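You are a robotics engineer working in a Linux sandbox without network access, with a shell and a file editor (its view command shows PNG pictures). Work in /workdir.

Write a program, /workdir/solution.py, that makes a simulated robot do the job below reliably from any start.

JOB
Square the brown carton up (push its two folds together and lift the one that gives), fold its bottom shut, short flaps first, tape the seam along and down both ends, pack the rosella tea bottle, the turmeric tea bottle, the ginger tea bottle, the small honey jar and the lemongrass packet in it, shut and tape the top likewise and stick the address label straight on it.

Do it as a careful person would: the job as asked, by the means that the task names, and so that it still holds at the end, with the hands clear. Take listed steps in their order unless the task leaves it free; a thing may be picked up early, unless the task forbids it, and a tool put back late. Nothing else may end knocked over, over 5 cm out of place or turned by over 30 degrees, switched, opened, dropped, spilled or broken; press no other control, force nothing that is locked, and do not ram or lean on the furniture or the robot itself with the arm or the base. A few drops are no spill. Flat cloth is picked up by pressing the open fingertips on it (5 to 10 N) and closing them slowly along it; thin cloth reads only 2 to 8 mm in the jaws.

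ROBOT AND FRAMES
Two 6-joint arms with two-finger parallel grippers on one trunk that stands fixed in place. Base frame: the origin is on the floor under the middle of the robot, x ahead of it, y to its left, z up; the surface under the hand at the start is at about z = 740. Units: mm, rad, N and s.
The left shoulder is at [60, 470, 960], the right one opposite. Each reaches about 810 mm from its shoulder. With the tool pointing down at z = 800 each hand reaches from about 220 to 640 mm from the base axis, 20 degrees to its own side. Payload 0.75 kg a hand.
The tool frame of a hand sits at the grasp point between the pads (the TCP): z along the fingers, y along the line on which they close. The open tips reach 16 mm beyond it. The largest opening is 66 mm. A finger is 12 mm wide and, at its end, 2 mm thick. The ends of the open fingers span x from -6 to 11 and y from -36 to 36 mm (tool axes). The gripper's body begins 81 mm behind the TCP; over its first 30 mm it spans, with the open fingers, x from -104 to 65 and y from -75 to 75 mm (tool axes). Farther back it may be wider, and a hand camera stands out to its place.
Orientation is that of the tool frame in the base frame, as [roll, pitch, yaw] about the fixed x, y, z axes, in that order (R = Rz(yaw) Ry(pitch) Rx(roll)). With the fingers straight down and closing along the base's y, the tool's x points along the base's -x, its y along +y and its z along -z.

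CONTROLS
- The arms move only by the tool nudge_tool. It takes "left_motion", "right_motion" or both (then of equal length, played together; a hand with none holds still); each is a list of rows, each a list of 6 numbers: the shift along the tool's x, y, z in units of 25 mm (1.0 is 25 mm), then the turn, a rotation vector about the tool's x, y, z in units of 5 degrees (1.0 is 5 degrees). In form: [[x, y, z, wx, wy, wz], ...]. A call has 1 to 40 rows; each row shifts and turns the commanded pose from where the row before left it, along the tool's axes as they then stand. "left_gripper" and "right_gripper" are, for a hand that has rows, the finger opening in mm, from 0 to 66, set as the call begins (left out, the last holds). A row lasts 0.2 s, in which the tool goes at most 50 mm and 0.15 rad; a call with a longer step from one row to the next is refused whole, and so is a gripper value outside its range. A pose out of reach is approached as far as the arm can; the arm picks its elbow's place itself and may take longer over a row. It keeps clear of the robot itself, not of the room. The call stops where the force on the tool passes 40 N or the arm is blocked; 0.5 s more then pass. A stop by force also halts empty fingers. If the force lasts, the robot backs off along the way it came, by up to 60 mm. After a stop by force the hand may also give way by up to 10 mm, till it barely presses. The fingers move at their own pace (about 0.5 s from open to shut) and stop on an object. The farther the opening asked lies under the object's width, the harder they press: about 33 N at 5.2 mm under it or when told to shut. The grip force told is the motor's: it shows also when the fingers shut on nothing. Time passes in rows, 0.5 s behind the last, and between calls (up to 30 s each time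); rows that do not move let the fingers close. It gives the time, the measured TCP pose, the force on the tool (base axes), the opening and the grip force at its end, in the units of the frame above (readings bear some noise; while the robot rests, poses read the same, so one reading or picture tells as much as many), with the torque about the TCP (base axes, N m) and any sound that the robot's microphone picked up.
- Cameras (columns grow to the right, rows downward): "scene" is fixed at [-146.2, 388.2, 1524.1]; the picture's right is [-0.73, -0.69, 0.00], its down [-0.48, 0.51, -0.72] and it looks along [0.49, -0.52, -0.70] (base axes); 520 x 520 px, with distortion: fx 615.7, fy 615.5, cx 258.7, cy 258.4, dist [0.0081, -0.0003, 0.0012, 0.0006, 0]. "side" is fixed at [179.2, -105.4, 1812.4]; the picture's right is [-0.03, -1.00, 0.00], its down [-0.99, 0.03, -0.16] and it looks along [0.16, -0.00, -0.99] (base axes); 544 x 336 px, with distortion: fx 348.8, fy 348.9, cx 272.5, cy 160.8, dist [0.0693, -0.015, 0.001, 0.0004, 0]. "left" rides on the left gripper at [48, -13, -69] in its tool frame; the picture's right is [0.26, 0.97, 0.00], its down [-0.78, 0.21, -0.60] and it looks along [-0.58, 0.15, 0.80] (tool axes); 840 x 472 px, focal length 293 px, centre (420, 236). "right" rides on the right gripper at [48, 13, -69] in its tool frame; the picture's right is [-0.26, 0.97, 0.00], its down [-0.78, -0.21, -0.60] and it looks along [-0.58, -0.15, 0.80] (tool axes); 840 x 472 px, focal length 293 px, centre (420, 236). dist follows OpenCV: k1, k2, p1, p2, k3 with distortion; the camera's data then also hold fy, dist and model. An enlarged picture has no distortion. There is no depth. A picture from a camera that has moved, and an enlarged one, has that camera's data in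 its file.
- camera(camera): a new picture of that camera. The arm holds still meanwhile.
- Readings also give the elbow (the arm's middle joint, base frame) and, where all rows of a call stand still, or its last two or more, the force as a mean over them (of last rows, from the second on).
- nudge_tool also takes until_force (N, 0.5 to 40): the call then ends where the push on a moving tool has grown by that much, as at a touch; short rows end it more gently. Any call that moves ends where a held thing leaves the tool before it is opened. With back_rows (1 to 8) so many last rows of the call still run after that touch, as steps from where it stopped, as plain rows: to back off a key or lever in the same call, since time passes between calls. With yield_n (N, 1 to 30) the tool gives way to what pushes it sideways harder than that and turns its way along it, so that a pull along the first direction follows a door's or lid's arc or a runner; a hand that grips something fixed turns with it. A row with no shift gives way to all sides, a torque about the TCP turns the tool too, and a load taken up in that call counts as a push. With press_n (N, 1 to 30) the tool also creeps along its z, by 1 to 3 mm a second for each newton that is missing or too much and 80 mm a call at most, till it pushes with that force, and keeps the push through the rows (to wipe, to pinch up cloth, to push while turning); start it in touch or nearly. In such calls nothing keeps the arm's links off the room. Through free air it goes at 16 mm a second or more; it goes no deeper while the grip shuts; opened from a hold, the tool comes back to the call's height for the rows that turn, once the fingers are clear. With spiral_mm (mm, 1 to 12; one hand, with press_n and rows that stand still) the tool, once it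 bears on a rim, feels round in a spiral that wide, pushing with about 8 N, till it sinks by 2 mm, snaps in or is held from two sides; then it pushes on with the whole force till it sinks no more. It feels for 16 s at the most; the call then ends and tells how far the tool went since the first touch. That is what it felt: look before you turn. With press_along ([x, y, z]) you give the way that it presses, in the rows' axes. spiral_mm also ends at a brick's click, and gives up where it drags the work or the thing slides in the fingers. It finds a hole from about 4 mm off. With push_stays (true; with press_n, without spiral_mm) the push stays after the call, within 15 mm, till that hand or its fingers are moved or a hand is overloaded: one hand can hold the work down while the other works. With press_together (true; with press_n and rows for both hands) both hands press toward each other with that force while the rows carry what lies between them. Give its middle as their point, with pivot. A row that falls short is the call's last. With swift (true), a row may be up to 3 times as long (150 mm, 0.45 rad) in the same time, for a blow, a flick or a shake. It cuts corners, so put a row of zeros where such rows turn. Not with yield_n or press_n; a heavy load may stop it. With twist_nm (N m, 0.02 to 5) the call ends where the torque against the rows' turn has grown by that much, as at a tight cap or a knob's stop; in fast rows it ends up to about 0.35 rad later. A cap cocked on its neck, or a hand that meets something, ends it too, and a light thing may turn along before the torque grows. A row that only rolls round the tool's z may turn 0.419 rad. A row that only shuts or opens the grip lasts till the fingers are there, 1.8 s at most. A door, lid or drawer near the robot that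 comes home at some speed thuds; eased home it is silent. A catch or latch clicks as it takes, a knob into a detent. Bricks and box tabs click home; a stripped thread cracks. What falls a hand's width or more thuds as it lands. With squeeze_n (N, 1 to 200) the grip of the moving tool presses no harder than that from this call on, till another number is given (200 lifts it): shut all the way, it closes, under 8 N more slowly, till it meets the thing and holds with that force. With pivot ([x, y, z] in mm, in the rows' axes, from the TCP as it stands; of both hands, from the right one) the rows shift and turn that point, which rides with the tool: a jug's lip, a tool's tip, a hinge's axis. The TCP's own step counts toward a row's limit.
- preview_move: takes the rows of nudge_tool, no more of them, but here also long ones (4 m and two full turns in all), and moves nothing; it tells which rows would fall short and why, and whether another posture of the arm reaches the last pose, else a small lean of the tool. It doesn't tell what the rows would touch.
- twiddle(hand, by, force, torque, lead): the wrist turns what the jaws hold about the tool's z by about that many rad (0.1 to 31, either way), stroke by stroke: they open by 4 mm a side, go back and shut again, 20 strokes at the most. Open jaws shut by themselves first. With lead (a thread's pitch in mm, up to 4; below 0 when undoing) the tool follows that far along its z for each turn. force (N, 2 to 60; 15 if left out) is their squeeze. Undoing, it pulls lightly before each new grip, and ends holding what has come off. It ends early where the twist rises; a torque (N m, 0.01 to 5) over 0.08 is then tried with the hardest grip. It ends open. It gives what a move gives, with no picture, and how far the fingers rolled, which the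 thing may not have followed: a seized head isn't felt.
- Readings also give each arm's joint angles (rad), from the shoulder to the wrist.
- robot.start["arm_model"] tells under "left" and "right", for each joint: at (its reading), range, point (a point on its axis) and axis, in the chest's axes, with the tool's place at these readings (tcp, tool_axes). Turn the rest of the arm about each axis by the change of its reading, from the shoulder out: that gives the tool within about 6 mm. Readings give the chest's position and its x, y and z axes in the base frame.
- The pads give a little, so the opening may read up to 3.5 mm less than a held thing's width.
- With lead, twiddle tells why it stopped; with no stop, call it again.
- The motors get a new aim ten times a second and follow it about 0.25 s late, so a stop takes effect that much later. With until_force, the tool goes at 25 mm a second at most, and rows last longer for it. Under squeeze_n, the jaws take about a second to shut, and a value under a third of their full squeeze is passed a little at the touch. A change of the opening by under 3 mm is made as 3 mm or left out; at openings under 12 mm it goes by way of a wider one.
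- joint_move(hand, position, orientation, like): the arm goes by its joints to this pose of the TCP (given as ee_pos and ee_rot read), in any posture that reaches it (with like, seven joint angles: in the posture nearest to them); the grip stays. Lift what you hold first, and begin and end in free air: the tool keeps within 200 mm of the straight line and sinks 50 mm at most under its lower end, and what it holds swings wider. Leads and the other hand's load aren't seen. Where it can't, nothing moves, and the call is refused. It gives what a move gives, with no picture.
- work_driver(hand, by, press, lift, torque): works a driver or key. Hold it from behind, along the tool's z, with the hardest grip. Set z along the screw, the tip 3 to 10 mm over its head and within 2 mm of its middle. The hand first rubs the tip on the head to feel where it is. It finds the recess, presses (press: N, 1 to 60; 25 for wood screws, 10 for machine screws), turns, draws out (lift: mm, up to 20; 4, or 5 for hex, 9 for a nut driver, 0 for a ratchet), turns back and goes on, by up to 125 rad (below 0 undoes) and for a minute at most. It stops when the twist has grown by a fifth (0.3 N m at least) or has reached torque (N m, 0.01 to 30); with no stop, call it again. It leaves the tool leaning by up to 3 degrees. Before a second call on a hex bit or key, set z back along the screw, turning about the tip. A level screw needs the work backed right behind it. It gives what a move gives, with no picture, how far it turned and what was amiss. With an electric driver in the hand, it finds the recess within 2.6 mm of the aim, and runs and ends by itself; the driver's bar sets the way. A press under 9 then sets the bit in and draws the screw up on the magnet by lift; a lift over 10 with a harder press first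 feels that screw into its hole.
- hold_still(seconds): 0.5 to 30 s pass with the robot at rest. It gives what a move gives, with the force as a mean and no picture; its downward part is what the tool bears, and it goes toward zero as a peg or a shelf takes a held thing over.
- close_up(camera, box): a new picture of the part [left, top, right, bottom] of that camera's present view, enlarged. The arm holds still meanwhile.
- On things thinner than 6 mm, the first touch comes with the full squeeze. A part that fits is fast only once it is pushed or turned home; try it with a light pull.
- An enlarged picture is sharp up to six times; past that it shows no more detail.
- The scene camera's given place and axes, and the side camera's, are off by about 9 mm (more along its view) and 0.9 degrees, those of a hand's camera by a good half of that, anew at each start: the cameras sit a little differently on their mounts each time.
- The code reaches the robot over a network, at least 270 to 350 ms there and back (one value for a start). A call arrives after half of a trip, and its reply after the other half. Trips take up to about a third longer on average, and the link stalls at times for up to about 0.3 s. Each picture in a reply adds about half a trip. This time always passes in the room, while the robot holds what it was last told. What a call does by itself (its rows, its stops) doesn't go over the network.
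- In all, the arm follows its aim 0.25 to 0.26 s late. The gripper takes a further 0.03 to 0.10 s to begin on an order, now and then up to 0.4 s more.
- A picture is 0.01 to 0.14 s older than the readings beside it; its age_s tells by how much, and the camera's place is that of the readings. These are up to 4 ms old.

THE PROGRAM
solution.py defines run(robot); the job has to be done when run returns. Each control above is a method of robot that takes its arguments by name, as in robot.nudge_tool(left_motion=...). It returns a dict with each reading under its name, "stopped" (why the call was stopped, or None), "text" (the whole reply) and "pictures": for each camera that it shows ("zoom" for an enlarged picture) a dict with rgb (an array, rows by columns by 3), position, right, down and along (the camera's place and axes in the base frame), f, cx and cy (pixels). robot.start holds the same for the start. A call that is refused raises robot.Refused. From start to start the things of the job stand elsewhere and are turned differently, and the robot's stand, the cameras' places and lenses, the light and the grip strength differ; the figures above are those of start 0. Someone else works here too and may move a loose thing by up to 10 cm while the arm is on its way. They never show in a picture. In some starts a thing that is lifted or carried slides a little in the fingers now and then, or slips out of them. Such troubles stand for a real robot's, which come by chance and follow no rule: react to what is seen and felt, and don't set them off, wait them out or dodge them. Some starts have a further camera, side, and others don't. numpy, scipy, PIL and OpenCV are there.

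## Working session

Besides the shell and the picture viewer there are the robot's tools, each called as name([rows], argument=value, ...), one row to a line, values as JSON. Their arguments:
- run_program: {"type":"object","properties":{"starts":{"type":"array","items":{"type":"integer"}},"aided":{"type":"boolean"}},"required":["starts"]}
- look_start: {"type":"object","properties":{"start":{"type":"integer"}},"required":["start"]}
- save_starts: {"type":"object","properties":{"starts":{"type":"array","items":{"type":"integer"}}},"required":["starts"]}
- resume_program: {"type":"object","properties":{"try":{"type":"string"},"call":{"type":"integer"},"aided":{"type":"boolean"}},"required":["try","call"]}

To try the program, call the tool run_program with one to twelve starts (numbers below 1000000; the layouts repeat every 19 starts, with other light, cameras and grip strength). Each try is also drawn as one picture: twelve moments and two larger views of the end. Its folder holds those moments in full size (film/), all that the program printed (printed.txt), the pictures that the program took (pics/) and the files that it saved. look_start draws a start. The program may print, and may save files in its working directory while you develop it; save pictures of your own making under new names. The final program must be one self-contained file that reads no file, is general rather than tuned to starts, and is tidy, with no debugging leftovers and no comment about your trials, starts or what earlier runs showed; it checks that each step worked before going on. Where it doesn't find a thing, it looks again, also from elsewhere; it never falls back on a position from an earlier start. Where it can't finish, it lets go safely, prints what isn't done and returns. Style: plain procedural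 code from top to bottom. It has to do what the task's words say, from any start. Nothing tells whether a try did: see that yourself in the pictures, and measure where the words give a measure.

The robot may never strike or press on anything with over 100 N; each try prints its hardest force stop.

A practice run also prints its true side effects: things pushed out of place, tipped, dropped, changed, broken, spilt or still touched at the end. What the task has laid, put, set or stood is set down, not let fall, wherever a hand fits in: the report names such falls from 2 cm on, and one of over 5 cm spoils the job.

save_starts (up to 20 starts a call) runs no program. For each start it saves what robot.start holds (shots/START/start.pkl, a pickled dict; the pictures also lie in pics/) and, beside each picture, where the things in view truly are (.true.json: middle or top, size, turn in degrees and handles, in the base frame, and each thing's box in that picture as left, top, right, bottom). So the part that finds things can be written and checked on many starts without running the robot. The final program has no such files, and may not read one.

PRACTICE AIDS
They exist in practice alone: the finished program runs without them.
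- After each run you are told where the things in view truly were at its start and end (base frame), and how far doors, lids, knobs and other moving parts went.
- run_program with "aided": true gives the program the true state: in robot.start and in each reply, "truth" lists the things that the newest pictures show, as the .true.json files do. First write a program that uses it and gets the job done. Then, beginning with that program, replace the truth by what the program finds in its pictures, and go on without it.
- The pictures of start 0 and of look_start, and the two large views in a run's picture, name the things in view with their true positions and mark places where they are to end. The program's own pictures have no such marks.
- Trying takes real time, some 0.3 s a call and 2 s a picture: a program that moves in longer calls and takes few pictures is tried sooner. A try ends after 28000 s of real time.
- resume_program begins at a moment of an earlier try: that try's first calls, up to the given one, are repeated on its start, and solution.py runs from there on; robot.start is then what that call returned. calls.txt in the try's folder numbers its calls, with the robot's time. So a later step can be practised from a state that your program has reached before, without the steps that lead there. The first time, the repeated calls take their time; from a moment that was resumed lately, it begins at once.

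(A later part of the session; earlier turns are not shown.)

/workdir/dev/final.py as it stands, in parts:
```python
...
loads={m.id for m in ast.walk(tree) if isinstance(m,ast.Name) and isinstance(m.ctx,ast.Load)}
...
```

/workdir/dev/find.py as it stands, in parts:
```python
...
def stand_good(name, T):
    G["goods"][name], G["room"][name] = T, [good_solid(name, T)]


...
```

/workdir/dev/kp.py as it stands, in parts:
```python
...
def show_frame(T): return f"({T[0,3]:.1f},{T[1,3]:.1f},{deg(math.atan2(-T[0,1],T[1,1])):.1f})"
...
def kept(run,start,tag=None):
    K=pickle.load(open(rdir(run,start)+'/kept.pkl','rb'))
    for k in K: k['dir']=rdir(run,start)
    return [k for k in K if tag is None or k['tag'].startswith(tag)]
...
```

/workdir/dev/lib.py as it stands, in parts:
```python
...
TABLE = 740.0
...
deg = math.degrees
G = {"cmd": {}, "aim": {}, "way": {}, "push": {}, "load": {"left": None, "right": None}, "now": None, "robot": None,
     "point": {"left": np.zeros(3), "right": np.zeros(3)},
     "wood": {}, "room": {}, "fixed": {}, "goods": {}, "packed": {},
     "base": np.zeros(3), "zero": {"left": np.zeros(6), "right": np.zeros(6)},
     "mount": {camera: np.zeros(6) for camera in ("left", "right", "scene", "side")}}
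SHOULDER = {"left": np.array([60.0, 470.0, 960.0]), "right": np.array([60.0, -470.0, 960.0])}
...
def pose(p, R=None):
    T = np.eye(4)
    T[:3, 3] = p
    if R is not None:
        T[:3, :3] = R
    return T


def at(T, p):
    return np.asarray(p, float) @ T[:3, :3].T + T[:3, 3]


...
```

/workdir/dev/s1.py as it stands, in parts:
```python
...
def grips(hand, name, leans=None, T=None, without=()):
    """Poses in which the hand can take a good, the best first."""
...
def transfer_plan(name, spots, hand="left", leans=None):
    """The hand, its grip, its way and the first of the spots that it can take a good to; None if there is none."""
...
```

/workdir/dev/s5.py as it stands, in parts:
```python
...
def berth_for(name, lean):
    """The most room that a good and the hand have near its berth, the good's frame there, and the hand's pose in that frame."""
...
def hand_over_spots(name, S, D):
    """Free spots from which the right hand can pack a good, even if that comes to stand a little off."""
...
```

```bash
cd /workdir/dev; cat see.py; cat dry2.py; cat dryx.py
```

```text
def tint(view):
    """Log brightness and two log colour ratios of each pixel, less those of the table's wood."""
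    logs = cv2.LUT(view["rgb"], np.log(np.arange(4, 260, dtype=np.float32)))
    return cv2.transform(logs, np.c_[[[0, 1, 0], [-1, 1, 0], [0, -1, 1]], -G["wood"].get(view["camera"], np.zeros(3))])


def sampled(view, image, points):
    """The image's values at a 2-D array of points; NaN outside of it."""
    uv = project(view, points).astype(np.float32)
    return cv2.remap(image, uv[..., 0], uv[..., 1], cv2.INTER_LINEAR, borderValue=(math.nan,) * 3)


def grid(xs, ys, z, mm):
    x, y = np.meshgrid(np.arange(*xs, mm), np.arange(*ys, mm), indexing="ij")
    return np.dstack([x, y, np.full(x.shape, float(z))])


def learn_wood(views):
    points, found = grid((280, 700), (-500, 330), TABLE, 10), {}
    for view in views:
        c = sampled(view, tint(view), points)
        found.setdefault(view["camera"], []).append(c[c[..., 0] > 4.3])
    G["wood"] = {camera: np.median(np.vstack(c), 0) for camera, c in found.items()}


def ramp(value, none, full):
    return np.clip((value - none) / (full - none), 0, 1)


COLOURS = {
    "wood": lambda l, a, b: ramp(np.hypot(a + 0.02, b), 0.16, 0.08) * ramp(l, -0.8, -0.6),
    "shade": lambda l, a, b: ramp(l, 0.1, -0.7),
    "white": lambda l, a, b: ramp(l, -0.1, 0.15) * ramp(b, 0.12, 0.22) * ramp(a, 0.36, 0.28),
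    "gold": lambda l, a, b: ramp(b, -0.15, -0.4) * ramp(a, -0.4, -0.25) * ramp(a, 0.25, 0.15),
    "green": lambda l, a, b: ramp(a - 0.5 * np.maximum(b, 0), 0.1, 0.25) * ramp(b, 0.4, 0.3),
    "blue": lambda l, a, b: ramp(b, 0.42, 0.55) * ramp(a, 0.25, 0.35),
}


def is_robot(c):
    return (c[..., 0] < -0.55) & (np.hypot(c[..., 1] - 0.15, c[..., 2] - 0.35) < 0.25)


def chart(views, colour, points):
    """How much the points of a level plane show that colour, over all views in which no arm hides them."""
    total, weights = 0, 1e-4
    for view in views:
        c = sampled(view, tint(view), points)
        ray = view["T"][:3, 3] - points
        weight = np.isfinite(c[..., 0]) * np.where(is_robot(c), 0.1, 1) * ray[..., 2] ** 2 / (ray ** 2).sum(-1)
        total, weights = total + weight * COLOURS[colour](*np.nan_to_num(c).transpose(2, 0, 1)), weights + weight
    return (total / weights).astype(np.float32)


def filled(views, points, panels=()):
    """How likely points lie in a thing, which is so where no view shows the table's wood behind them."""
    full = np.ones(points.shape[:2], np.float32)
    for view in views:
        wood = COLOURS["wood"](*np.nan_to_num(sampled(view, tint(view), points), nan=9).transpose(2, 0, 1))
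        full *= 1 - 0.75 * wood * ~hidden(view["T"][:3, 3], points.reshape(-1, 3), panels).reshape(full.shape)
    return full


def beyond(u, v, centre, half, radius=0):
    """How far points lie outside of a rectangle with rounded corners; below 0 inside."""
    du, dv = np.abs(u - centre[0]) - half[0], np.abs(v - centre[1]) - half[1]
    return np.hypot(np.maximum(du, 0), np.maximum(dv, 0)) + np.minimum(np.maximum(du, dv), 0) - radius


def places(values, points, shapes, yaws=(0,), number=1, allowed=True):
    """The best places (score, frame) for shapes that are high in a chart and low round it."""
    mm = points[1, 0, 0] - points[0, 0, 0]
    n = int(max(math.hypot(*np.abs(c) + h) + r + 12 for c, h, r in shapes) / mm)
    x, y = np.mgrid[-n:n + 1, -n:n + 1] * mm
    scores = []
    for yaw in yaws:
        u, v = x * math.cos(yaw) + y * math.sin(yaw), y * math.cos(yaw) - x * math.sin(yaw)
        kernel = 0
        for shape in shapes:
            d = beyond(u, v, *shape)
            inner, outer = (d < 0) & (d > -25), (d > 2) & (d < 12)
            kernel = kernel + (inner / inner.sum() - outer / outer.sum()) / len(shapes)
        scores.append(cv2.filter2D(values, -1, kernel, borderType=cv2.BORDER_REPLICATE))
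    score, turn, found = np.max(scores, 0) * allowed, np.argmax(scores, 0), []
    for _ in range(number):
        i = np.unravel_index(score.argmax(), score.shape)
        found.append((float(score[i]), pose([*points[i][:2], TABLE], Rz(yaws[turn[i]]))))
        score[np.linalg.norm(points - points[i], axis=-1) < 32] = 0
    return found


def block(xs, ys, zs):
    return np.array([[x, y, z] for x in xs for y in ys for z in zs], float)


def drum(centre, radius, zs):
    a = np.arange(24) * math.pi / 12
    return np.vstack([np.c_[centre[0] + radius * np.cos(a), centre[1] + radius * np.sin(a), np.full(24, z)] for z in zs])


def nudged(T, x):
    """The frame shifted on the table and turned about the upright (degrees)."""
    return pose(T[:3, 3] + [x[0], x[1], 0], Rz(rad(x[2]) if len(x) > 2 else 0) @ T[:3, :3])


def hidden(eye, points, panels):
    """Which points lie behind one of the panels (rectangles given by their corners)."""
    out = np.zeros(len(points), bool)
    for a, b, c, _ in panels:
        normal = unit(np.cross(b - a, c - a))
        t = ((a - eye) @ normal) / ((points - eye) @ normal + 1e-9)
        hit = eye + t[:, None] * (points - eye) - a
        u, v = hit @ (b - a) / ((b - a) @ (b - a)), hit @ (c - a) / ((c - a) @ (c - a))
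        out |= (t > 0) & ((1 - t) * np.linalg.norm(points - eye, axis=1) > 8) & (np.abs(u - 0.5) < 0.52) & (np.abs(v - 0.5) < 0.52)
    return out


def profiles(view, image, model, x, reach, panels):
    """Edge strength across the outlines of a model's convex parts, and how its numbers shift them (mm)."""
    eye, first, spots = view["T"][:3, 3], 0, []
    for part in model(x):
        d = (part - eye) @ axes(part.mean(0) - eye, (1, 0.1, 0.01))
        hull = cv2.convexHull((d[:, :2] / np.maximum(d[:, 2:], 1)).astype(np.float32), returnPoints=False)[:, 0]
        for a, b in zip(hull, np.roll(hull, -1)):
            n = math.ceil(np.linalg.norm(part[a] - part[b]) / 8)
            spots += [(first + a, first + b, (k + 0.5) / n) for k in range(n)]
        first += len(part)
    a, b, t = np.array(spots).T
    ends = [(c[a.astype(int)], c[b.astype(int)]) for c in (np.vstack(model(x + d)) for d in [0, *np.eye(len(x)) * 0.1])]
    P, *moved = [A + (B - A) * t[:, None] for A, B in ends]
    along = ends[0][1] - ends[0][0]
    along /= np.linalg.norm(along, axis=1, keepdims=True)
    across = np.cross(along, P - eye)
    across /= np.linalg.norm(across, axis=1, keepdims=True)
    lines = P[:, None] + across[:, None] * np.arange(-reach - 2, reach + 2.1, 0.5)[:, None]
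    c = np.mean([sampled(view, image, lines + along[:, None] * s) for s in np.linspace(-3, 3, 7)], 0)
    c = cv2.GaussianBlur(c, (5, 1), 1)
    strength = np.linalg.norm(c[:, 6:-2] - c[:, 2:-6], axis=-1)
    seen = np.isfinite(strength[:, 2 * reach]) & ~hidden(eye, P, panels)
    shifts = np.array([((M - P) * across).sum(1) / 0.1 for M in moved]).T
    return np.nan_to_num(strength / (strength + 0.12))[seen], shifts[seen]


def fit(views, model, spans, panels=None, dark=False):
    """The numbers, within their spans, that lay a model's outlines on the views' edges, and how well (0 to 1)."""
    x, spans, score = np.zeros(len(spans)), np.array(spans, float), 0
    steps = np.stack(np.meshgrid(*[np.linspace(-1, 1, (41, 21, 13, 7, 5)[len(x) - 1])] * len(x)), -1).reshape(-1, len(x))
    images = [tint(view) for view in views]
    for image in [] if dark else images:
        robot = cv2.erode(is_robot(image).astype(np.uint8), np.ones((5, 5), np.uint8))
        image[cv2.dilate(robot, np.ones((11, 11), np.uint8)) > 0] = math.nan
    for share in (1, 0.4, 0.15, 0.06):
        reach = int(4 + 2.5 * share * spans.max())
        found = [profiles(view, image, model, x, reach, panels(x) if panels else []) for view, image in zip(views, images)]
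        strength, shifts = np.vstack([f[0] for f in found]), np.vstack([f[1] for f in found])
        if len(strength) < 10:
            return x, 0
        blur = max(0.3, share * np.abs(shifts * spans).mean(0).max() * (steps[1] - steps[0]).max())
        index = np.clip(np.rint(2 * (shifts @ (steps * spans * share).T + reach)).astype(int), 0, 4 * reach)
        scores = np.take_along_axis(cv2.GaussianBlur(strength, (6 * int(blur) + 3, 1), blur), index, 1).mean(0)
        x, score = x + steps[scores.argmax()] * spans * share, scores.max()
    return x, score


def sharpest(views, point, number=20):
    """The views that show a point largest."""
    sizes = [view["K"][0, 0] / at(inv(view["T"]), point)[2] for view in views]
    shown = [np.all(np.abs(project(view, point)[::-1] / view["size"] - 0.5) < 0.48) for view in views]
    return [views[i] for i in np.argsort(sizes)[::-1] if shown[i] and sizes[i] > 0][:number]


def refined(views, T, parts, spans, pivot=(0, 0, 0), **options):
    """A thing's frame, shifted and turned about a point of its own till its outline fits the views best; and how well."""
    def moved(x):
        return nudged(T @ pose(pivot), x) @ inv(pose(pivot))

    views = sharpest(views, at(T, np.vstack(parts).mean(0)))
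    if not views:
        return T, 0
    x, score = fit(views, lambda x: [at(moved(x), part) for part in parts], spans, **options)
    return moved(x), score
#!/usr/bin/env python3
"""dry2.py layouts...: kinematic dry run of ../solution.py, finders replaced by the truth"""
import sys,pickle,os,time,numpy as np
sys.path.insert(0,'/workdir/dev')
from lay import things
os.makedirs('/tmp/dry'+sys.argv[1],exist_ok=True); os.chdir('/tmp/dry'+sys.argv[1])
NEAR={1:280,7:240,10:260,11:230,13:270}
def one(s):
    M={}; exec(compile(open('/workdir/solution.py').read(),'solution.py','exec'),M); globals().update({k:v for k,v in M.items() if k not in('things','os','time','sys')})
    d=things(s); s0=pickle.load(open(f'/workdir/shots/{s}/start.pkl','rb'))
    class R:
        class Refused(Exception): pass
        def __init__(s):
            s.now={k:v for k,v in s0.items() if k!='pictures'}; s.start=dict(s.now)
            s.T={h:pose(s.now[h+'_ee_pos'],Rot.from_euler('xyz',s.now[h+'_ee_rot']).as_matrix()) for h in SHOULDER}
            s.q={h:np.delete(np.array(s.now[h+'_joint angles']),2) for h in SHOULDER}
        def reply(s,dt):
            r=s.now=dict(s.now,stopped=None); r['time_s']+=dt
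            for h in SHOULDER:
                T=fk(h,s.q[h])[0]; r[h+'_ee_pos']=list(T[:3,3]); r[h+'_ee_rot']=list(Rot.from_matrix(T[:3,:3]).as_euler('xyz')); r[h+'_joint angles']=list(np.insert(s.q[h],2,0))
            return r
        def nudge_tool(s,**k):
            for h in SHOULDER:
                for row in k.get(h+'_motion',[]):
                    n=len(k[h+'_motion']); row=np.array(row)
                    if np.linalg.norm(row[:3])>2 or np.linalg.norm(row[3:])*rad(5)>0.15: note('DRY: row too long',row)
                    s.T[h]=s.T[h]@pose(row[:3]*25,Rot.from_rotvec(row[3:]*rad(5)).as_matrix())
                    q=follow(h,[s.T[h]],s.q[h],0)
                    if q is None: note('DRY: unreachable',h,s.T[h][:3,3].round())
                    else: s.q[h]=q[0]
                if h+'_gripper' in k:
                    g=k[h+'_gripper']
                    if g==0 and k.get('squeeze_n',200) in (7.5,22,200) and 'held' in s.__dict__ and s.held: g=s.held; s.held=None
                    elif g==0 and s.now[h+'_finger_gap'] not in (66,) and k.get('squeeze_n') in (3,6,12,200): g=min(s.now[h+'_finger_gap'],3) if k['squeeze_n']!=3 else s.now[h+'_finger_gap']
                    s.now[h+'_finger_gap']=g
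            return s.reply(1+0.2*n)
        def joint_move(s,hand,position,orientation,like):
            s.T[hand]=pose(position,Rot.from_euler('xyz',orientation).as_matrix()); s.q[hand]=np.delete(like,2); return s.reply(3)
        def hold_still(s,seconds): return s.reply(seconds)
    r=R()
    M['lag']=lambda *a:np.zeros(6); M['give']=lambda *a:np.zeros(6)
    def calibrate():
        near=NEAR.get(s,185); G['table']={'near':near,'left':420,'far':max(600,d['address label']['centre'][0]+110)}; furnish(near,G['table']['far'],{13:-660,11:-670,16:-535,18:-535,2:-540,9:-565,10:-570,14:-390,15:-380,17:-425,8:-425}.get(s,-490)); G['room']['unknown']=[]; rest(); return []
    M['calibrate']=calibrate; M['views_of']=lambda *a,**k:[]; M['picture']=lambda *a,**k:{}; M['close_view']=lambda *a,**k:{}; M['keep']=lambda *a:0
    M['fit_frame']=M['audit_goods']=M['audit_carton']=M['cs']=M['st']=lambda *a,**k:0
    M['chart']=lambda views,c,p:np.zeros(p.shape[:2],np.float32); M['refined']=lambda v,T,*a,**k:(T,0.9)
    def fr(t,dy=0): return pose([*t['centre'][:2],TABLE],Rz(rad(t['yaw']+dy)))
    def places(values,points,shapes,yaws=(0,),number=1,allowed=1):
        c=shapes[0][0]
        if c==(0,-75): return [(1,G['flat'] if 'flat' in G else fr(d.get('brown carton',{'centre':[460 if s==1 else 420,-150 if s==1 else -250],'yaw':-90}),90))]
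        if c==(36,8.5): return [(1,fr(d.get('blue tape gun',{'centre':[NEAR.get(s,185)+200,-490],'yaw':10})))]
        return [(1,fr(d['address label'],90))]
    M['places']=places
    def find_goods(views):
        for kind in GOODS:
            for n,t in zip([n for n,T in G['goods'].items() if n.startswith(kind) and T is None],[t for k,t in d.items() if k.endswith(kind)]): stand_good(n,fr(t))
        return G['goods']
    def last_look(hand,kind,T): r.held=GOODS[kind]['widths'][attitude_of(T)]; return T
    M['find_goods']=find_goods; M['last_look']=last_look
    def spots_of(*a): return []
    M['spots_of']=spots_of; M['fit_carton']=lambda *a:0.5
    if os.path.exists('/workdir/dev/dryx.py'): exec(open('/workdir/dev/dryx.py').read(),dict(globals(),M=M,r=r,d=d,s=s))
    t=time.time(); M['run'](r); print('##',s,'cpu %.0f'%(time.time()-t)); print(''.join(l for l in open('log.txt') if not l.startswith(('flat ','gun ','label ','bottle [','jar [','packet [','last look'))).replace('  ',' '),end='')
for s in map(int,sys.argv[1:]): one(s)
for k in ('audit_gun','spy','audit_held','audit_packed','audit_label','audit_roller'): M[k]=lambda *a:0
M['KEPT'].append({})
M['fit']=lambda v,m,spans,*a,**k:(np.zeros(len(spans)),np.float32(0.6))
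_g=M['grip_gun']
def gg(turn): r.held=22; _g(turn)
M['grip_gun']=gg
_p=M['places']
def pl(values,points,shapes,*a,**k):
    if shapes[0][0]==(-88,-17): return [(1,G['gun'])]
    if shapes[0][0]==(36,8.5) and 'gun' in G: return [(1,shifted(G['gun'],[0,0,-29]))]
    return _p(values,points,shapes,*a,**k)
M['places']=pl
_r=M['roll']
M['roll']=lambda *a,**k:(_r(*a,**k),'rip snap')[1]
M['tape_shares']=lambda v:[1,1,1] if G['step']!=5 else [0,0,0]
def sp(views,kind,xs,ys,n,floor=None,_s=M['spots_of']):
    if floor is not None: return [(1,pose([np.mean(xs),np.mean(ys),TABLE],G['packed']['packet'][:3,:3] if kind=='packet' else np.eye(3)))]
    return _s(views,kind,xs,ys,n)
M['spots_of']=sp
M['views_of']=lambda *a,**k:[{}]
M['note']=lambda *a,_n=M['note']: None if a and str(a[0]) in('roll','gauge','held','handle','inside','==','peak','plan','standing room','berth','pack') else _n(*a)
M['label_offset']=lambda v,s: pose([0,0,0])
```

```bash
cd /workdir/runs; ls */kept.pkl | tr '\n' ' '; cd ../dev; cat lib.py; sed -n '/^def let_go/,$p' s6.py
```

```text
065_start12/kept.pkl 065_start3/kept.pkl 066_start3/kept.pkl 067_start3/kept.pkl 068_start3/kept.pkl 069_start3/kept.pkl 070_start12/kept.pkl 070_start14/kept.pkl 070_start3/kept.pkl 070_start7/kept.pkl 071_start12/kept.pkl 071_start14/kept.pkl 071_start3/kept.pkl 071_start7/kept.pkl 072_start14/kept.pkl 073_start14/kept.pkl 074_start14/kept.pkl 075_start3/kept.pkl 076_start3/kept.pkl 077_start3/kept.pkl 078_start3/kept.pkl 079_start0/kept.pkl 079_start1/kept.pkl 079_start12/kept.pkl 079_start13/kept.pkl 079_start14/kept.pkl 079_start16/kept.pkl 079_start17/kept.pkl 079_start2/kept.pkl 079_start4/kept.pkl 079_start5/kept.pkl 079_start7/kept.pkl 079_start8/kept.pkl 080_start1/kept.pkl 080_start10/kept.pkl 080_start11/kept.pkl 080_start12/kept.pkl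 080_start13/kept.pkl 080_start15/kept.pkl 080_start18/kept.pkl 080_start4/kept.pkl 080_start5/kept.pkl 080_start6/kept.pkl 080_start7/kept.pkl 080_start9/kept.pkl 081_start5/kept.pkl 082_start10/kept.pkl 082_start13/kept.pkl 082_start15/kept.pkl 082_start17/kept.pkl 082_start18/kept.pkl 082_start21/kept.pkl 082_start3/kept.pkl 082_start4/kept.pkl 082_start5/kept.pkl 082_start6/kept.pkl 082_start7/kept.pkl 082_start9/kept.pkl 083_start13/kept.pkl 083_start20/kept.pkl 083_start27/kept.pkl 083_start30/kept.pkl 083_start31/kept.pkl 083_start33/kept.pkl 083_start35/kept.pkl 083_start37/kept.pkl 083_start38/kept.pkl 083_start40/kept.pkl 083_start6/kept.pkl 083_start9/kept.pkl 084_start31/kept.pkl 085_start27/kept.pkl 086_start22/kept.pkl 086_start23/kept.pkl 086_start24/kept.pkl 086_start26/kept.pkl 086_start29/kept.pkl 086_start32/kept.pkl 086_start34/kept.pkl 086_start36/kept.pkl 086_start46/kept.pkl 086_start50/kept.pkl 086_start52/kept.pkl 086_start54/kept.pkl 087_start34/kept.pkl 088_start34/kept.pkl 089_start34/kept.pkl 090_start34/kept.pkl 091_start34/kept.pkl 092_start34/kept.pkl 094_start109/kept.pkl 095_start109/kept.pkl 096_start109/kept.pkl 097_start109/kept.pkl 098_start109/kept.pkl 099_start109/kept.pkl 100_start109/kept.pkl 101_start109/kept.pkl 102_start109/kept.pkl import contextlib
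import itertools
import math
import numpy as np
import cv2
from scipy.spatial.transform import Rotation as Rot

TABLE = 740.0
X, Y, Z = np.eye(3)
rad = math.radians
deg = math.degrees
G = {"cmd": {}, "aim": {}, "way": {}, "push": {}, "load": {"left": None, "right": None}, "now": None, "robot": None,
     "point": {"left": np.zeros(3), "right": np.zeros(3)},
     "wood": {}, "room": {}, "fixed": {}, "goods": {}, "packed": {},
     "base": np.zeros(3), "zero": {"left": np.zeros(6), "right": np.zeros(6)},
     "mount": {camera: np.zeros(6) for camera in ("left", "right", "scene", "side")}}
SHOULDER = {"left": np.array([60.0, 470.0, 960.0]), "right": np.array([60.0, -470.0, 960.0])}


class Trouble(Exception):
    """Something did not go as it should."""


def report(why):
    print(f"Looking again, because {why}.")


def unit(v):
    v = np.asarray(v, float)
    return v / np.linalg.norm(v)


def rotv(axis, angle):
    return Rot.from_rotvec(unit(axis) * angle).as_matrix()


def pose(p, R=None):
    T = np.eye(4)
    T[:3, 3] = p
    if R is not None:
        T[:3, :3] = R
    return T


def at(T, p):
    return np.asarray(p, float) @ T[:3, :3].T + T[:3, 3]


def raised(T, height):
    return shifted(T, Z * height)


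def inv(T):
    return pose(-T[:3, :3].T @ T[:3, 3], T[:3, :3].T)


def shifted(T, d):
    return pose(T[:3, 3] + np.asarray(d, float), T[:3, :3])


def axes(z, x):
    """Tool axes with the fingers along z and the camera's side toward x."""
    z = unit(z)
    x = unit(np.asarray(x, float) - np.dot(x, z) * z)
    return np.column_stack([x, np.cross(z, x), z])


def down(heading, lean=0.0):
    """Fingers down, the back of the hand toward heading, the tips leaning that way."""
    h = np.array([math.cos(heading), math.sin(heading), 0.0])
    return axes(-Z * math.cos(lean) + h * math.sin(lean), -h * math.cos(lean) - Z * math.sin(lean))


def blend(A, B, t):
    w = Rot.from_matrix(A[:3, :3].T @ B[:3, :3]).as_rotvec()
    return pose(A[:3, 3] + t * (B[:3, 3] - A[:3, 3]), A[:3, :3] @ Rot.from_rotvec(w * t).as_matrix())


def turn_between(A, B):
    return Rot.from_matrix(A[:3, :3].T @ B[:3, :3]).magnitude()


def Rx(a):
    c, s = math.cos(a), math.sin(a)
    return np.array([[1, 0, 0], [0, c, -s], [0, s, c]])


def Ry(a):
    c, s = math.cos(a), math.sin(a)
    return np.array([[c, 0, s], [0, 1, 0], [-s, 0, c]])


def Rz(a):
    c, s = math.cos(a), math.sin(a)
    return np.array([[c, -s, 0], [s, c, 0], [0, 0, 1]])


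UPPER, FORE, HAND, BEND = 305.9, 300.0, 199.7, 0.1974
LIMITS = np.array([[-3.054, 3.054], [-1.815, 1.221], [0.2, 3.106], [-3.054, 3.054], [-1.832, 2.199], [-3.054, 3.054]])
STIFFNESS = np.array([67.0, 200.0, 240.0, 80.0, 140.0, 10.0])
TOOL = np.array([[0, 0, 1], [0, 1, 0], [-1, 0, 0]], float)


def fk(hand, q):
    """Tool pose, elbow and wrist for the six joint angles."""
    s = -1 if hand == "left" else 1
    R = Rz(s * q[0])
    elbow = SHOULDER[hand] + G["base"] + R @ Ry(q[1] + BEND) @ Z * UPPER
    R = R @ Ry(q[1] + q[2] - math.pi / 2)
    wrist = elbow + R @ X * FORE
    R = R @ Rx(s * q[3]) @ Ry(q[4]) @ Rx(s * q[5])
    return pose(wrist + R @ X * HAND, R @ TOOL), elbow, wrist


def ik(hand, T, flip=False):
    """Joint angles (elbow up) for a tool pose, or None where the wrist cannot get there."""
    s = -1 if hand == "left" else 1
    w = T[:3, 3] - T[:3, 2] * HAND - SHOULDER[hand] - G["base"]
    d = np.linalg.norm(w)
    if not 60 < d < UPPER + FORE:
        return None
    heading = math.atan2(w[1], w[0])
    up = math.atan2(math.hypot(w[0], w[1]), w[2]) - math.acos((UPPER ** 2 + d * d - FORE ** 2) / (2 * UPPER * d))
    q1 = up - BEND
    q2 = math.pi - math.acos((UPPER ** 2 + FORE ** 2 - d * d) / (2 * UPPER * FORE)) + BEND
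    M = (Rz(heading) @ Ry(q1 + q2 - math.pi / 2)).T @ T[:3, :3] @ TOOL.T
    k = -1 if flip else 1
    q4 = k * math.acos(np.clip(M[0, 0], -1, 1))
    q3 = math.atan2(k * M[1, 0], -k * M[2, 0])
    q5 = math.atan2(k * M[0, 1], k * M[0, 2])
    return np.array([s * heading, q1, q2, s * q3, q4, s * q5])


def within(q, margin):
    return (q > LIMITS[:, 0] + margin).all() and (q < LIMITS[:, 1] - margin).all()


def follow(hand, poses, q, margin=0.02):
    """The joints along a path from q on, or None if it leaves their range or makes the wrist jump."""
    out = []
    for T in poses:
        options = [a for a in (ik(hand, T), ik(hand, T, True)) if a is not None]
        if not options:
            return None
        new = min(options, key=lambda a: np.abs(a - q).sum())
        if np.abs(new - q).max() > 1.2 or not within(new - G["zero"][hand], margin):
            G["why"] = (len(out), q.round(2).tolist(), new.round(2).tolist())  #D
            return None
        q = new
        out.append(q)
    return np.array(out)


def read_joints(hand):
    return np.delete(np.array(G["now"][hand + "_joint angles"]), 2)


def read_tool(hand):
    now = G["now"]
    return pose(now[hand + "_ee_pos"] + G["base"], Rot.from_euler("xyz", now[hand + "_ee_rot"]).as_matrix())


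def joints(hand):
    return read_joints(hand) + G["zero"][hand]


def tool(hand):
    """Where the tool truly is: its reading, corrected by the joints' zeros."""
    return fk(hand, joints(hand))[0] @ inv(fk(hand, read_joints(hand))[0]) @ read_tool(hand)


def gap(hand):
    return G["now"][hand + "_finger_gap"]


def call(name, **args):
    try:
        reply = getattr(G["robot"], name)(**args)
    except G["robot"].Refused as why:
        raise Trouble(f"a call was refused ({why})")
    if "left_ee_pos" in reply:
        G["now"] = reply
    G["last"] = reply
    return reply


def jacobian(hand, q, point=(0, 0, 0)):
    """How a point that rides with the tool shifts (mm) and turns for each joint's turn."""
    T = fk(hand, q)[0]
    moved = [fk(hand, q + 1e-5 * e)[0] for e in np.eye(6)]
    return np.array([np.r_[at(M, point) - at(T, point), Rot.from_matrix(M[:3, :3] @ T[:3, :3].T).as_rotvec()] for M in moved]).T / 1e-5


def lag(hand, q, way):
    """How far the joints rest off their command, by sag and friction, after turning that way (-1 to 1)."""
    T, elbow, wrist = fk(hand, q)
    turn = q[0] * (-1 if hand == "left" else 1)
    e, w, t = ((p - SHOULDER[hand]) @ [math.cos(turn), math.sin(turn), 0] for p in (elbow, wrist, T[:3, 3]))
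    upper, fore = (0.5 * e + w + 0.3 * t) / 1.8, (w + 0.4 * t) / 1.4 - e
    sag = np.array([0, 52e-6 * upper, 24e-6 * fore, 0, 0, 0])
    friction = np.array([0.0025, 38e-6 * abs(upper), 24e-6 * abs(fore), 0.002, 0.0035, 0.001])
    return sag - friction * way


def give(hand, q, push):
    """The joints' lead that makes the tool push with that force (N), its load's weight borne."""
    torque = jacobian(hand, q, G["point"][hand])[:3].T @ push if np.any(push) else np.zeros(6)
    if G["load"][hand]:
        weight, point = G["load"][hand]
        torque += jacobian(hand, q, point)[2] * weight
    return torque / 1000 / STIFFNESS


def count(a, b, step, turn):
    return max(1, math.ceil(np.linalg.norm(b[:3, 3] - a[:3, 3]) / step), math.ceil(turn_between(a, b) / turn))


def rows(start, poses):
    out = []
    for T in poses:
        D = inv(start) @ T
        out.append([float(v) for v in np.r_[D[:3, 3] / 25, Rot.from_matrix(D[:3, :3]).as_rotvec() / rad(5)]])
        start = T
    return out


def per_hand(value, hand, default=None):
    return value.get(hand, default) if isinstance(value, dict) else default if value is None else value


def move(left=None, right=None, step=25.0, turn=0.11, grip=None, push=None, rest=0, **options):
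    """Straight moves through the given poses; two hands' lists are played side by side.

    The commands lead the poses by the joints' sag and friction and by what the push at the end takes."""
    goals = {h: g if isinstance(g, list) else [g] for h, g in (("left", left), ("right", right)) if g is not None}
    poses = {h: [G["aim"][h]] for h in goals}
    for i in range(max(len(g) for g in goals.values())):
        ends = {h: (poses[h][-1], g[min(i, len(g) - 1)]) for h, g in goals.items()}
        n = max(count(a, b, step, turn) for a, b in ends.values())
        for h, (a, b) in ends.items():
            poses[h] += [blend(a, b, (k + 1) / n) for k in range(n)]
    plan = {}
    for h in goals:
        qs = follow(h, poses[h] + [poses[h][-1]] * rest, joints(h))
        if qs is None:
            raise Trouble(f"the {h} hand cannot reach {np.round(poses[h][-1][:3, 3])}")
        way, before, after = G["way"][h], G["push"][h], np.array(per_hand(push, h, np.zeros(3)), float)
        plan[h] = []
        for k in range(1, len(qs)):
            way = np.clip(way + (qs[k] - qs[k - 1]) / 0.001, -1, 1)
            now = before + (after - before) * min(1, k / min(3, len(qs) - 1))
            q = qs[k] - lag(h, qs[k], way) + give(h, qs[k], now) - G["zero"][h]
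            plan[h].append((fk(h, q)[0], fk(h, qs[k])[0], way, now))
    for k in reversed(range(len(plan[h]))):
        ends = {h: (plan[h][k - 1][0] if k else G["cmd"][h], plan[h][k][0]) for h in plan}
        if max(count(a, b, 48, 0.145) for a, b in ends.values()) > 1:
            for h, (a, b) in ends.items():
                plan[h].insert(k, (blend(a, b, 0.5), *plan[h][k][1:]))
    for i in range(0, len(plan[h]), 40):
        args = dict(options)
        for h in plan:
            args[h + "_motion"] = rows(G["cmd"][h], [p[0] for p in plan[h][i:i + 40]])
            if per_hand(grip, h) is not None:
                args[h + "_gripper"] = float(per_hand(grip, h))
        reply = call("nudge_tool", **args)
        stopped = reply["stopped"] or next((k for k in reply if "out of reach" in k), None)
        if stopped:
            forget()
            raise Trouble(f"a move was stopped ({stopped})")
        for h in plan:
            G["cmd"][h], G["aim"][h], G["way"][h], G["push"][h] = plan[h][i:i + 40][-1]


def forget():
    """After a stop the commands are those under which the hands rest where they are."""
    for h in SHOULDER:
        q, still = joints(h), np.zeros(6)
        G["cmd"][h] = fk(h, q - lag(h, q, still) + give(h, q, np.zeros(3)) - G["zero"][h])[0]
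        G["aim"][h], G["way"][h], G["push"][h] = tool(h), still, np.zeros(3)


def mv(hand, goal, **options):
    move(**{hand: goal}, **options)


def rel(hand, shift, **options):
    mv(hand, shifted(G["aim"][hand], shift), **options)


def between(hand, A, B, n=10):
    """Poses from A to B with the joints turning evenly."""
    a, b = ik(hand, A), ik(hand, B)
    return [A, B] if a is None or b is None else [fk(hand, q)[0] for q in np.linspace(a, b, n + 1)]


def settle(hand, T, mask=(1, 1, 1), tolerance=1.0):
    """Go to a pose and correct the aim by the readings; returns the aim's offset."""
    offset = np.zeros(3)
    for _ in range(3):
        mv(hand, shifted(T, offset), step=6)
        miss = (T[:3, 3] - tool(hand)[:3, 3]) * mask
        if np.abs(miss).max() < tolerance:
            break
        offset += miss
    return offset


def swing(hand, goal):
    """Turn the joints to these angles; this also ties the arm's command to a known pose."""
    way = np.clip((goal - joints(hand)) / 0.005, -1, 1)
    q = goal - lag(hand, goal, way) + give(hand, goal, np.zeros(3)) - G["zero"][hand]
    T, C = fk(hand, goal)[0], fk(hand, q)[0]
    reply = call("joint_move", hand=hand, position=[float(v) for v in C[:3, 3] - G["base"]],
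                 orientation=[float(v) for v in Rot.from_matrix(C[:3, :3]).as_euler("xyz")],
                 like=[float(v) for v in np.insert(q, 2, 0)])
    if reply["stopped"]:
        forget()
        raise Trouble(f"a move was stopped ({reply['stopped']})")
    G["cmd"][hand], G["aim"][hand], G["way"][hand], G["push"][hand] = C, T, way, np.zeros(3)


def begin(robot):
    G["robot"] = robot
    G["now"] = G["last"] = robot.start
    if "left_ee_pos" not in robot.start:
        call("hold_still", seconds=0.5)
    forget()
def let_go():
    """Lower whatever a hand still holds till it rests on something, open and draw back."""
    for hand in SHOULDER:
        try:
            forget()
            while 1 < gap(hand) < 55 and G["now"][hand + "_grasp_force"] > 3 and (tool(hand) - G["aim"][hand])[2, 3] < 5:
                rel(hand, [0, 0, -8], step=4)
            G["load"][hand] = None
            set_grip(hand, 66, squeeze_n=200)
            withdraw(hand)
            rest(hand)
        except Trouble as why:
            print(f"The {hand} hand stays where it is: {why}.")


STEPS = [("finding the things", survey), ("squaring the carton up", square_up), ("standing it up", stand_up),
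         ("folding the bottom", fold_flaps), ("taping the bottom", tape_seam), ("turning it over", turn_over), ("packing", pack),
         ("folding the top", fold_flaps), ("taping the top", tape_seam), ("sticking the label on", stick_label)]


def run(robot):
    begin(robot)
    for i, (name, step) in enumerate(STEPS):
        if i < G.get("step", 0) or i > G.get("until", 99): continue  #D
        G["step"] = i; note("==", i, name, G["n"], round(G["now"]["time_s"]))  #D
        try:
            step()
        except Exception as why:
            note("FAILED", why, G.get("why")); raise  #D
            print(f"Stopped because {why}. Not done: {', '.join(name for name, _ in STEPS[i:])}.")
            return let_go()
    print("The carton is packed, taped and labelled.")
```

```bash
cd /workdir/dev; cat s3.py
```

```text
SIDES = {"left": 1, "right": -1}


def edge_on(out, lean, camera):
    """A hand that leans toward out, with its closing line in that plane and its camera on the given side."""
    return axes(-Z * math.cos(rad(lean)) - out * math.sin(rad(lean)), camera)


def on_flap(B, out, fold, reach, R, clear, end=(2, 0, 15), along=0):
    """The pose with a fingertip off a flap's outer face (clear below 0: off its inner), and the way it pushes the flap."""
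    c, s = math.cos(rad(fold)), math.sin(rad(fold))
    hinge, face = out * 76.8 if out[0] else out * 111.5 - Z * 3.5, out * c + Z * s
    point = hinge + reach * (Z * c - out * s) + clear * face + along * np.cross(Z, out)
    return B @ tip_at(point, R, end), -np.sign(clear) * B[:3, :3] @ face


def work_flaps(fingers, folds_, push=0, clear=2):
    """Take both hands along their flaps through these folds; fingers(hand, fold, clear) gives their poses."""
    ways = {hand: [fingers(hand, fold, clear) for fold in folds_] for hand in SIDES}
    move(*[[T for T, _ in way] for way in ways.values()], push={hand: way[-1][1] * push for hand, way in ways.items()}, step=6 + 6 * (clear > 9))
    behind = [(way[-1][0] - tool(hand))[:3, 3] @ np.clip(way[-1][1], -1, 1) for hand, way in ways.items()]
    st(f"fold {folds_[-1]} behind {np.round(behind)}"); cs()  #D
    if push and (max(behind) > 17 or max(np.linalg.norm((way[-1][0] - tool(hand))[:3, 3]) for hand, way in ways.items()) > 30):
        work_flaps(fingers, [folds_[-1] / 2, 0], clear=6)
        raise Trouble("a flap does not give")


def centre_carton():
    """Where the empty carton has strayed from the work place, take it back by an upright long flap."""
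    for _ in range(2):
        B, fold, goal = G["carton"]["B"], G["carton"]["flaps"][1], raised(G["work"], G["carton"]["depth"])
        if G["packed"] or abs(fold) > 15 or (np.linalg.norm((B - goal)[:2, 3]) < 16 and turn_between(B, goal) < rad(5)):
            return
        D = pose([-76.8, 0, 0], Ry(rad(fold))) @ pose([0, 0, 62], down(-math.pi / 2))
        note("centre", show_frame(B))  #D
        go("right", raised(B @ D, 50), 40)
        mv("right", B @ D, step=8)
        set_grip("right", 0, squeeze_n=20)
        mv("right", [raised(B @ D, 8), raised(goal @ D, 8), goal @ D], step=4, turn=0.03)
        set_grip("right", 40, squeeze_n=200)
        mv("right", raised(goal @ D, 50), step=10)
        place_carton(B=goal)
        look_at_carton(20, 15)


def fold_short_flaps():
    """Bend both short flaps in past level, askew enough to squeeze the open tube square; they spring back part of the way.

    A hand whose flap is folded already braces the wall instead."""
    B, skew = G["carton"]["B"], np.interp(G["carton"]["shear"], (-6, 3), (36, 0)) * (not G["packed"])
    flaps = dict(zip(SIDES, G["carton"]["flaps"][2:]))

    def fingers(hand, fold, clear):
        side, stages = SIDES[hand], (20, 90, 130, 145)
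        if flaps[hand] > 55:
            T, way = on_flap(B, side * Y, 0, -14, Ry(rad(8 + 19 * side)) @ edge_on(side * Y, 20 + 11 * side, X), clear)
            return T, way * max(0, math.cos(rad(fold)))
        fold += max(0, flaps[hand]) * (1 - fold / 125)
        lean = np.interp(fold, stages, (20 + 11 * side, 20, 12, 4))
        tilt = np.interp(fold, stages, (27, 30, 33, 33) if hand == "left" else (-12, -2, 12, 13))
        along = 32 + skew / 4 if hand == "left" else np.interp(fold, (90, 120), (skew * 3 / 4 - 32, -28))
        R = Ry(rad(tilt)) @ edge_on(side * Y, lean, X)
        return on_flap(B, side * Y, fold, np.interp(fold, stages, (52, 52, 50, 44)), R, clear, along=along)

    for hand in SIDES:
        go(hand, raised(fingers(hand, 0, 32)[0], 30), 0)
    work_flaps(fingers, [0], clear=27)
    work_flaps(fingers, [0], clear=6)
    for folds_, push in (([10, 20], 2), ([30, 45], 4), ([60], 4), ([75], 4), ([90], 4), ([110, 125], 4), ([110, 95, 80, 60], 0)):
        work_flaps(fingers, folds_, push)
    move(*[shifted(G["aim"][hand], B[:3, 1] * 30 * side + [0, 40 * side, 60]) for hand, side in SIDES.items()])
    place_carton(flaps=[*G["carton"]["flaps"][:2], 72, 72])


def crease(side, peak):
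    """Pinch a folded short flap toward its wall, to the peak angle or onto the goods, and ease it off; False if the hand stuck."""
    B, slant = G["carton"]["B"], rad(180 - peak)
    least = max(12.5, 3 + (1.75 + 38 * math.sin(slant)) / math.cos(slant))
    wall = 114.5 * side + 30 * math.tan(rad(G["carton"]["shear"]))

    def over_wall(opening, z):
        return B @ tip_at([30, wall + side * (max(0, opening - 48) - opening / 2), z], down(0, rad(20)), (2, 0, 15))

    def pinch(opening, z=-41, **options):
        try:
            mv("right", shifted(over_wall(opening, z), offset), push=[0, 0, -3 * (z < 0)], grip=opening, **options)
        except Trouble as why:
            if "left the tool" not in str(why):
                raise
            note("loose")  #D
            mv("right", shifted(over_wall(opening, z), offset), push=[0, 0, -3 * (z < 0)], **options)
        st(f"crease {opening:.0f}", ["right"]); spy()  #D

    go("right", over_wall(55, 100), 55)
    offset = settle("right", over_wall(55, 50), (1, 1, 0), 1.5)
    pinch(55, step=5)
    deep, openings = (tool("right") - G["aim"]["right"])[2, 3] < 10, [55]
    for opening in np.linspace(48, least, max(2, int((48 - least) / 7) + 1)):
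        if deep and gap("right") < openings[-1] + 2.5:
            pinch(opening, rest=2)
            openings.append(opening)
    for opening in openings[-2::-1]:
        pinch(opening, rest=2)
    pinch(55, 15, step=1.5)
    mv("right", over_wall(55, 100))
    return deep


def level_short_flaps():
    """Crease the short flaps ever more sharply till they stay level, for the long ones jam on them otherwise."""
    peaks = {1: 135, -1: 135}
    for _ in range(6):
        look_at_carton(10, 60)
        flaps = dict(zip(peaks, G["carton"]["flaps"][2:]))
        if min(flaps.values()) < 45:
            raise Trouble("a short flap is not folded")
        slack = [side for side in peaks if flaps[side] < 87 and peaks[side] < 171]
        if not slack:
            return
        for side in slack:
            peak = min(171, peaks[side] + min(32, (92 - flaps[side]) / 0.75))
            note("peak", side, peak)  #D
            if crease(side, peak):
                peaks[side], flaps[side] = peak, 90
        place_carton(flaps=[*G["carton"]["flaps"][:2], *flaps.values()])


def fold_long_flaps():
    """Bend both long flaps down, after which they spring back half way.

    Where one is folded already, its hand presses it level first and so holds the carton."""
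    B, flaps = G["carton"]["B"], dict(zip(SIDES, G["carton"]["flaps"]))
    spread, folded = 75 * math.sin(rad(max(0, -min(flaps.values())))), [hand for hand in SIDES if flaps[hand] > 25]
    strength = 4 if spread > 20 and not folded else 6

    def fingers(hand, fold, clear):
        R = B[:3, :3].T @ down(bearing(hand, B[:3, 3]), rad(40))
        return on_flap(B, SIDES[hand] * X, fold, 59 if folded else 53 - SIDES[hand], R, clear)

    def ready(hand, fold, clear):
        return fingers(hand, max(fold, flaps[hand]), clear) if hand in folded else (fingers(hand, 0, max(clear, 6) + spread)[0], 0 * Z)

    def folding(hand, fold, clear):
        return (fingers(hand, 90, 2)[0], -2 * Z) if hand in folded else fingers(hand, fold, clear)

    for hand in SIDES:
        go(hand, raised(ready(hand, 0, 37)[0], 55), 0)
    work_flaps(ready, [0], clear=32)
    if folded:
        work_flaps(ready, [0, 60, 75, 90], 6)
    work_flaps(folding, [0], 2, clear=6)
    for folds_, push in (([10, 20], strength - 1), ([32], strength), ([45], strength), ([60, 75], strength), ([90], 6)):
        work_flaps(folding, folds_, push)
    work_flaps(fingers, [75, 60, 45])
    move(*[shifted(G["aim"][hand], B[:3, 0] * 30 * side + Z * 50) for hand, side in SIDES.items()])
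    place_carton(flaps=[47, 47, 90, 90])


def fold_flaps():
    """Fold the short flaps and then the long ones."""
    for _ in range(5):
        try:
            if max(G["carton"]["flaps"][:2]) < 25:
                if min(G["carton"]["flaps"][2:]) < 55:
                    centre_carton()
                    fold_short_flaps()
                    rest("left")
                level_short_flaps()
            centre_carton()
            fold_long_flaps()
            rest("left")
            look_at_carton(15, 60)
            if min(G["carton"]["flaps"][:2]) > 33:
                return
        except Trouble as why:
            report(why)
            if 1 < gap("right") < 50:
                set_grip("right", 55, squeeze_n=200)
            withdraw(*SIDES)
            rest()
            look_at_carton(25, 60)
    raise Trouble("the flaps do not stay folded")


def spread_flaps(peak):
    """Bend both long flaps outward, each with one finger of an open hand."""
    B = G["carton"]["B"]

    def fingers(hand, fold, clear):
        side = SIDES[hand]
        R = Rx(rad(-30)) @ edge_on(X, 24, Y) if hand == "left" else edge_on(-X, 10, Y)
        return on_flap(B, side * X, -fold, 55, R, -clear, (2, -33 * np.sign(side * R[0, 1]), 15), 10 * side)

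    for hand in ("right", "left"):
        go(hand, raised(fingers(hand, 0, 27)[0], 50), 66)
    work_flaps(fingers, [0], clear=27)
    work_flaps(fingers, [0], clear=9)
    for folds_, push in (([10, 20], 3), ([30, 45], 4), ([60, peak], 4), ([55, 35], 0)):
        work_flaps(fingers, [min(fold, peak) for fold in folds_], push)
    move(*[raised(fingers(hand, 20, 12)[0], 60) for hand in SIDES])
    place_carton(flaps=[45 - peak, 45 - peak, *G["carton"]["flaps"][2:]])
```

```bash
cd /workdir/dev; cat build.sh e0.py; cat > /tmp/m1.py <<'E'
exec(open('/workdir/dev/kp.py').read())
ks=[k for k in kept(83,37,'goods') if 'carton' in k['G']]
k=ks[0]; G.update(pickle.loads(pickle.dumps(k['G'])))
print(G['carton'],G['table'],show_frame(G['label']))
for n in list(G['goods']):
    if n!='jar': del G['goods'][n], G['room'][n]
B=G['carton']['B']
stand_good('jar',pose([*at(B,[114,110,0])[:2],TABLE])); print(G['goods']['jar'][:3,3])
t=time.time()
for h in SHOULDER:
    g=grips(h,'jar'); print(h,len(g),[(round(deg(math.atan2(-P[1,0],-P[0,0]))),round(deg(math.acos(-P[2,2])))) for P in g][:12])
    g=grips(h,'jar',(60,70)); print(h,len(g),[(round(deg(math.atan2(-P[1,0],-P[0,0]))),round(deg(math.acos(-P[2,2])))) for P in g][:12])
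print(time.time()-t)
room,S,D=berth_for('jar',27)
sure,tight=hand_over_spots('jar',S,D); print(len(sure),len(tight),time.time()-t)
print(transfer_plan('jar',sure) is not None,time.time()-t)
E
python3 /tmp/m1.py
```

```text
#!/bin/sh
# usage: build.sh [res.py] exp.py  -> solution.py (dev build)
cd /workdir/dev; cat lib.py cam.py cal.py see.py room.py find.py s[0-9].py dbg.py "$@" tail.py > ../solution.py; python3 -m py_compile ../solution.py

{'B': array([[   0.37,   -0.93,    0.  ,  345.89],
       [   0.93,    0.37,    0.  , -159.33],
       [   0.  ,    0.  ,    1.  ,  878.  ],
       [   0.  ,    0.  ,    0.  ,    1.  ]]), 'shear': np.float64(3.8466666666666685), 'flaps': array([-38.39, -32.92,   0.07,   2.38]), 'depth': 138} {'near': np.float64(220.0), 'left': np.float64(405.0), 'far': np.float64(715.0)} (569.4,-3.4,14.0)
[285.39 -12.93 740.  ]
left 0 []
left 8 [(-95, 70), (-95, 60), (-110, 60), (-110, 70), (-80, 60), (-80, 70), (-125, 60), (-125, 70)]
right 0 []
right 0 []
0.17821669578552246
berth jar 27 9 [  26.   -32.  -130.5]
40 25 1.0154802799224854
False 1.077796459197998
```

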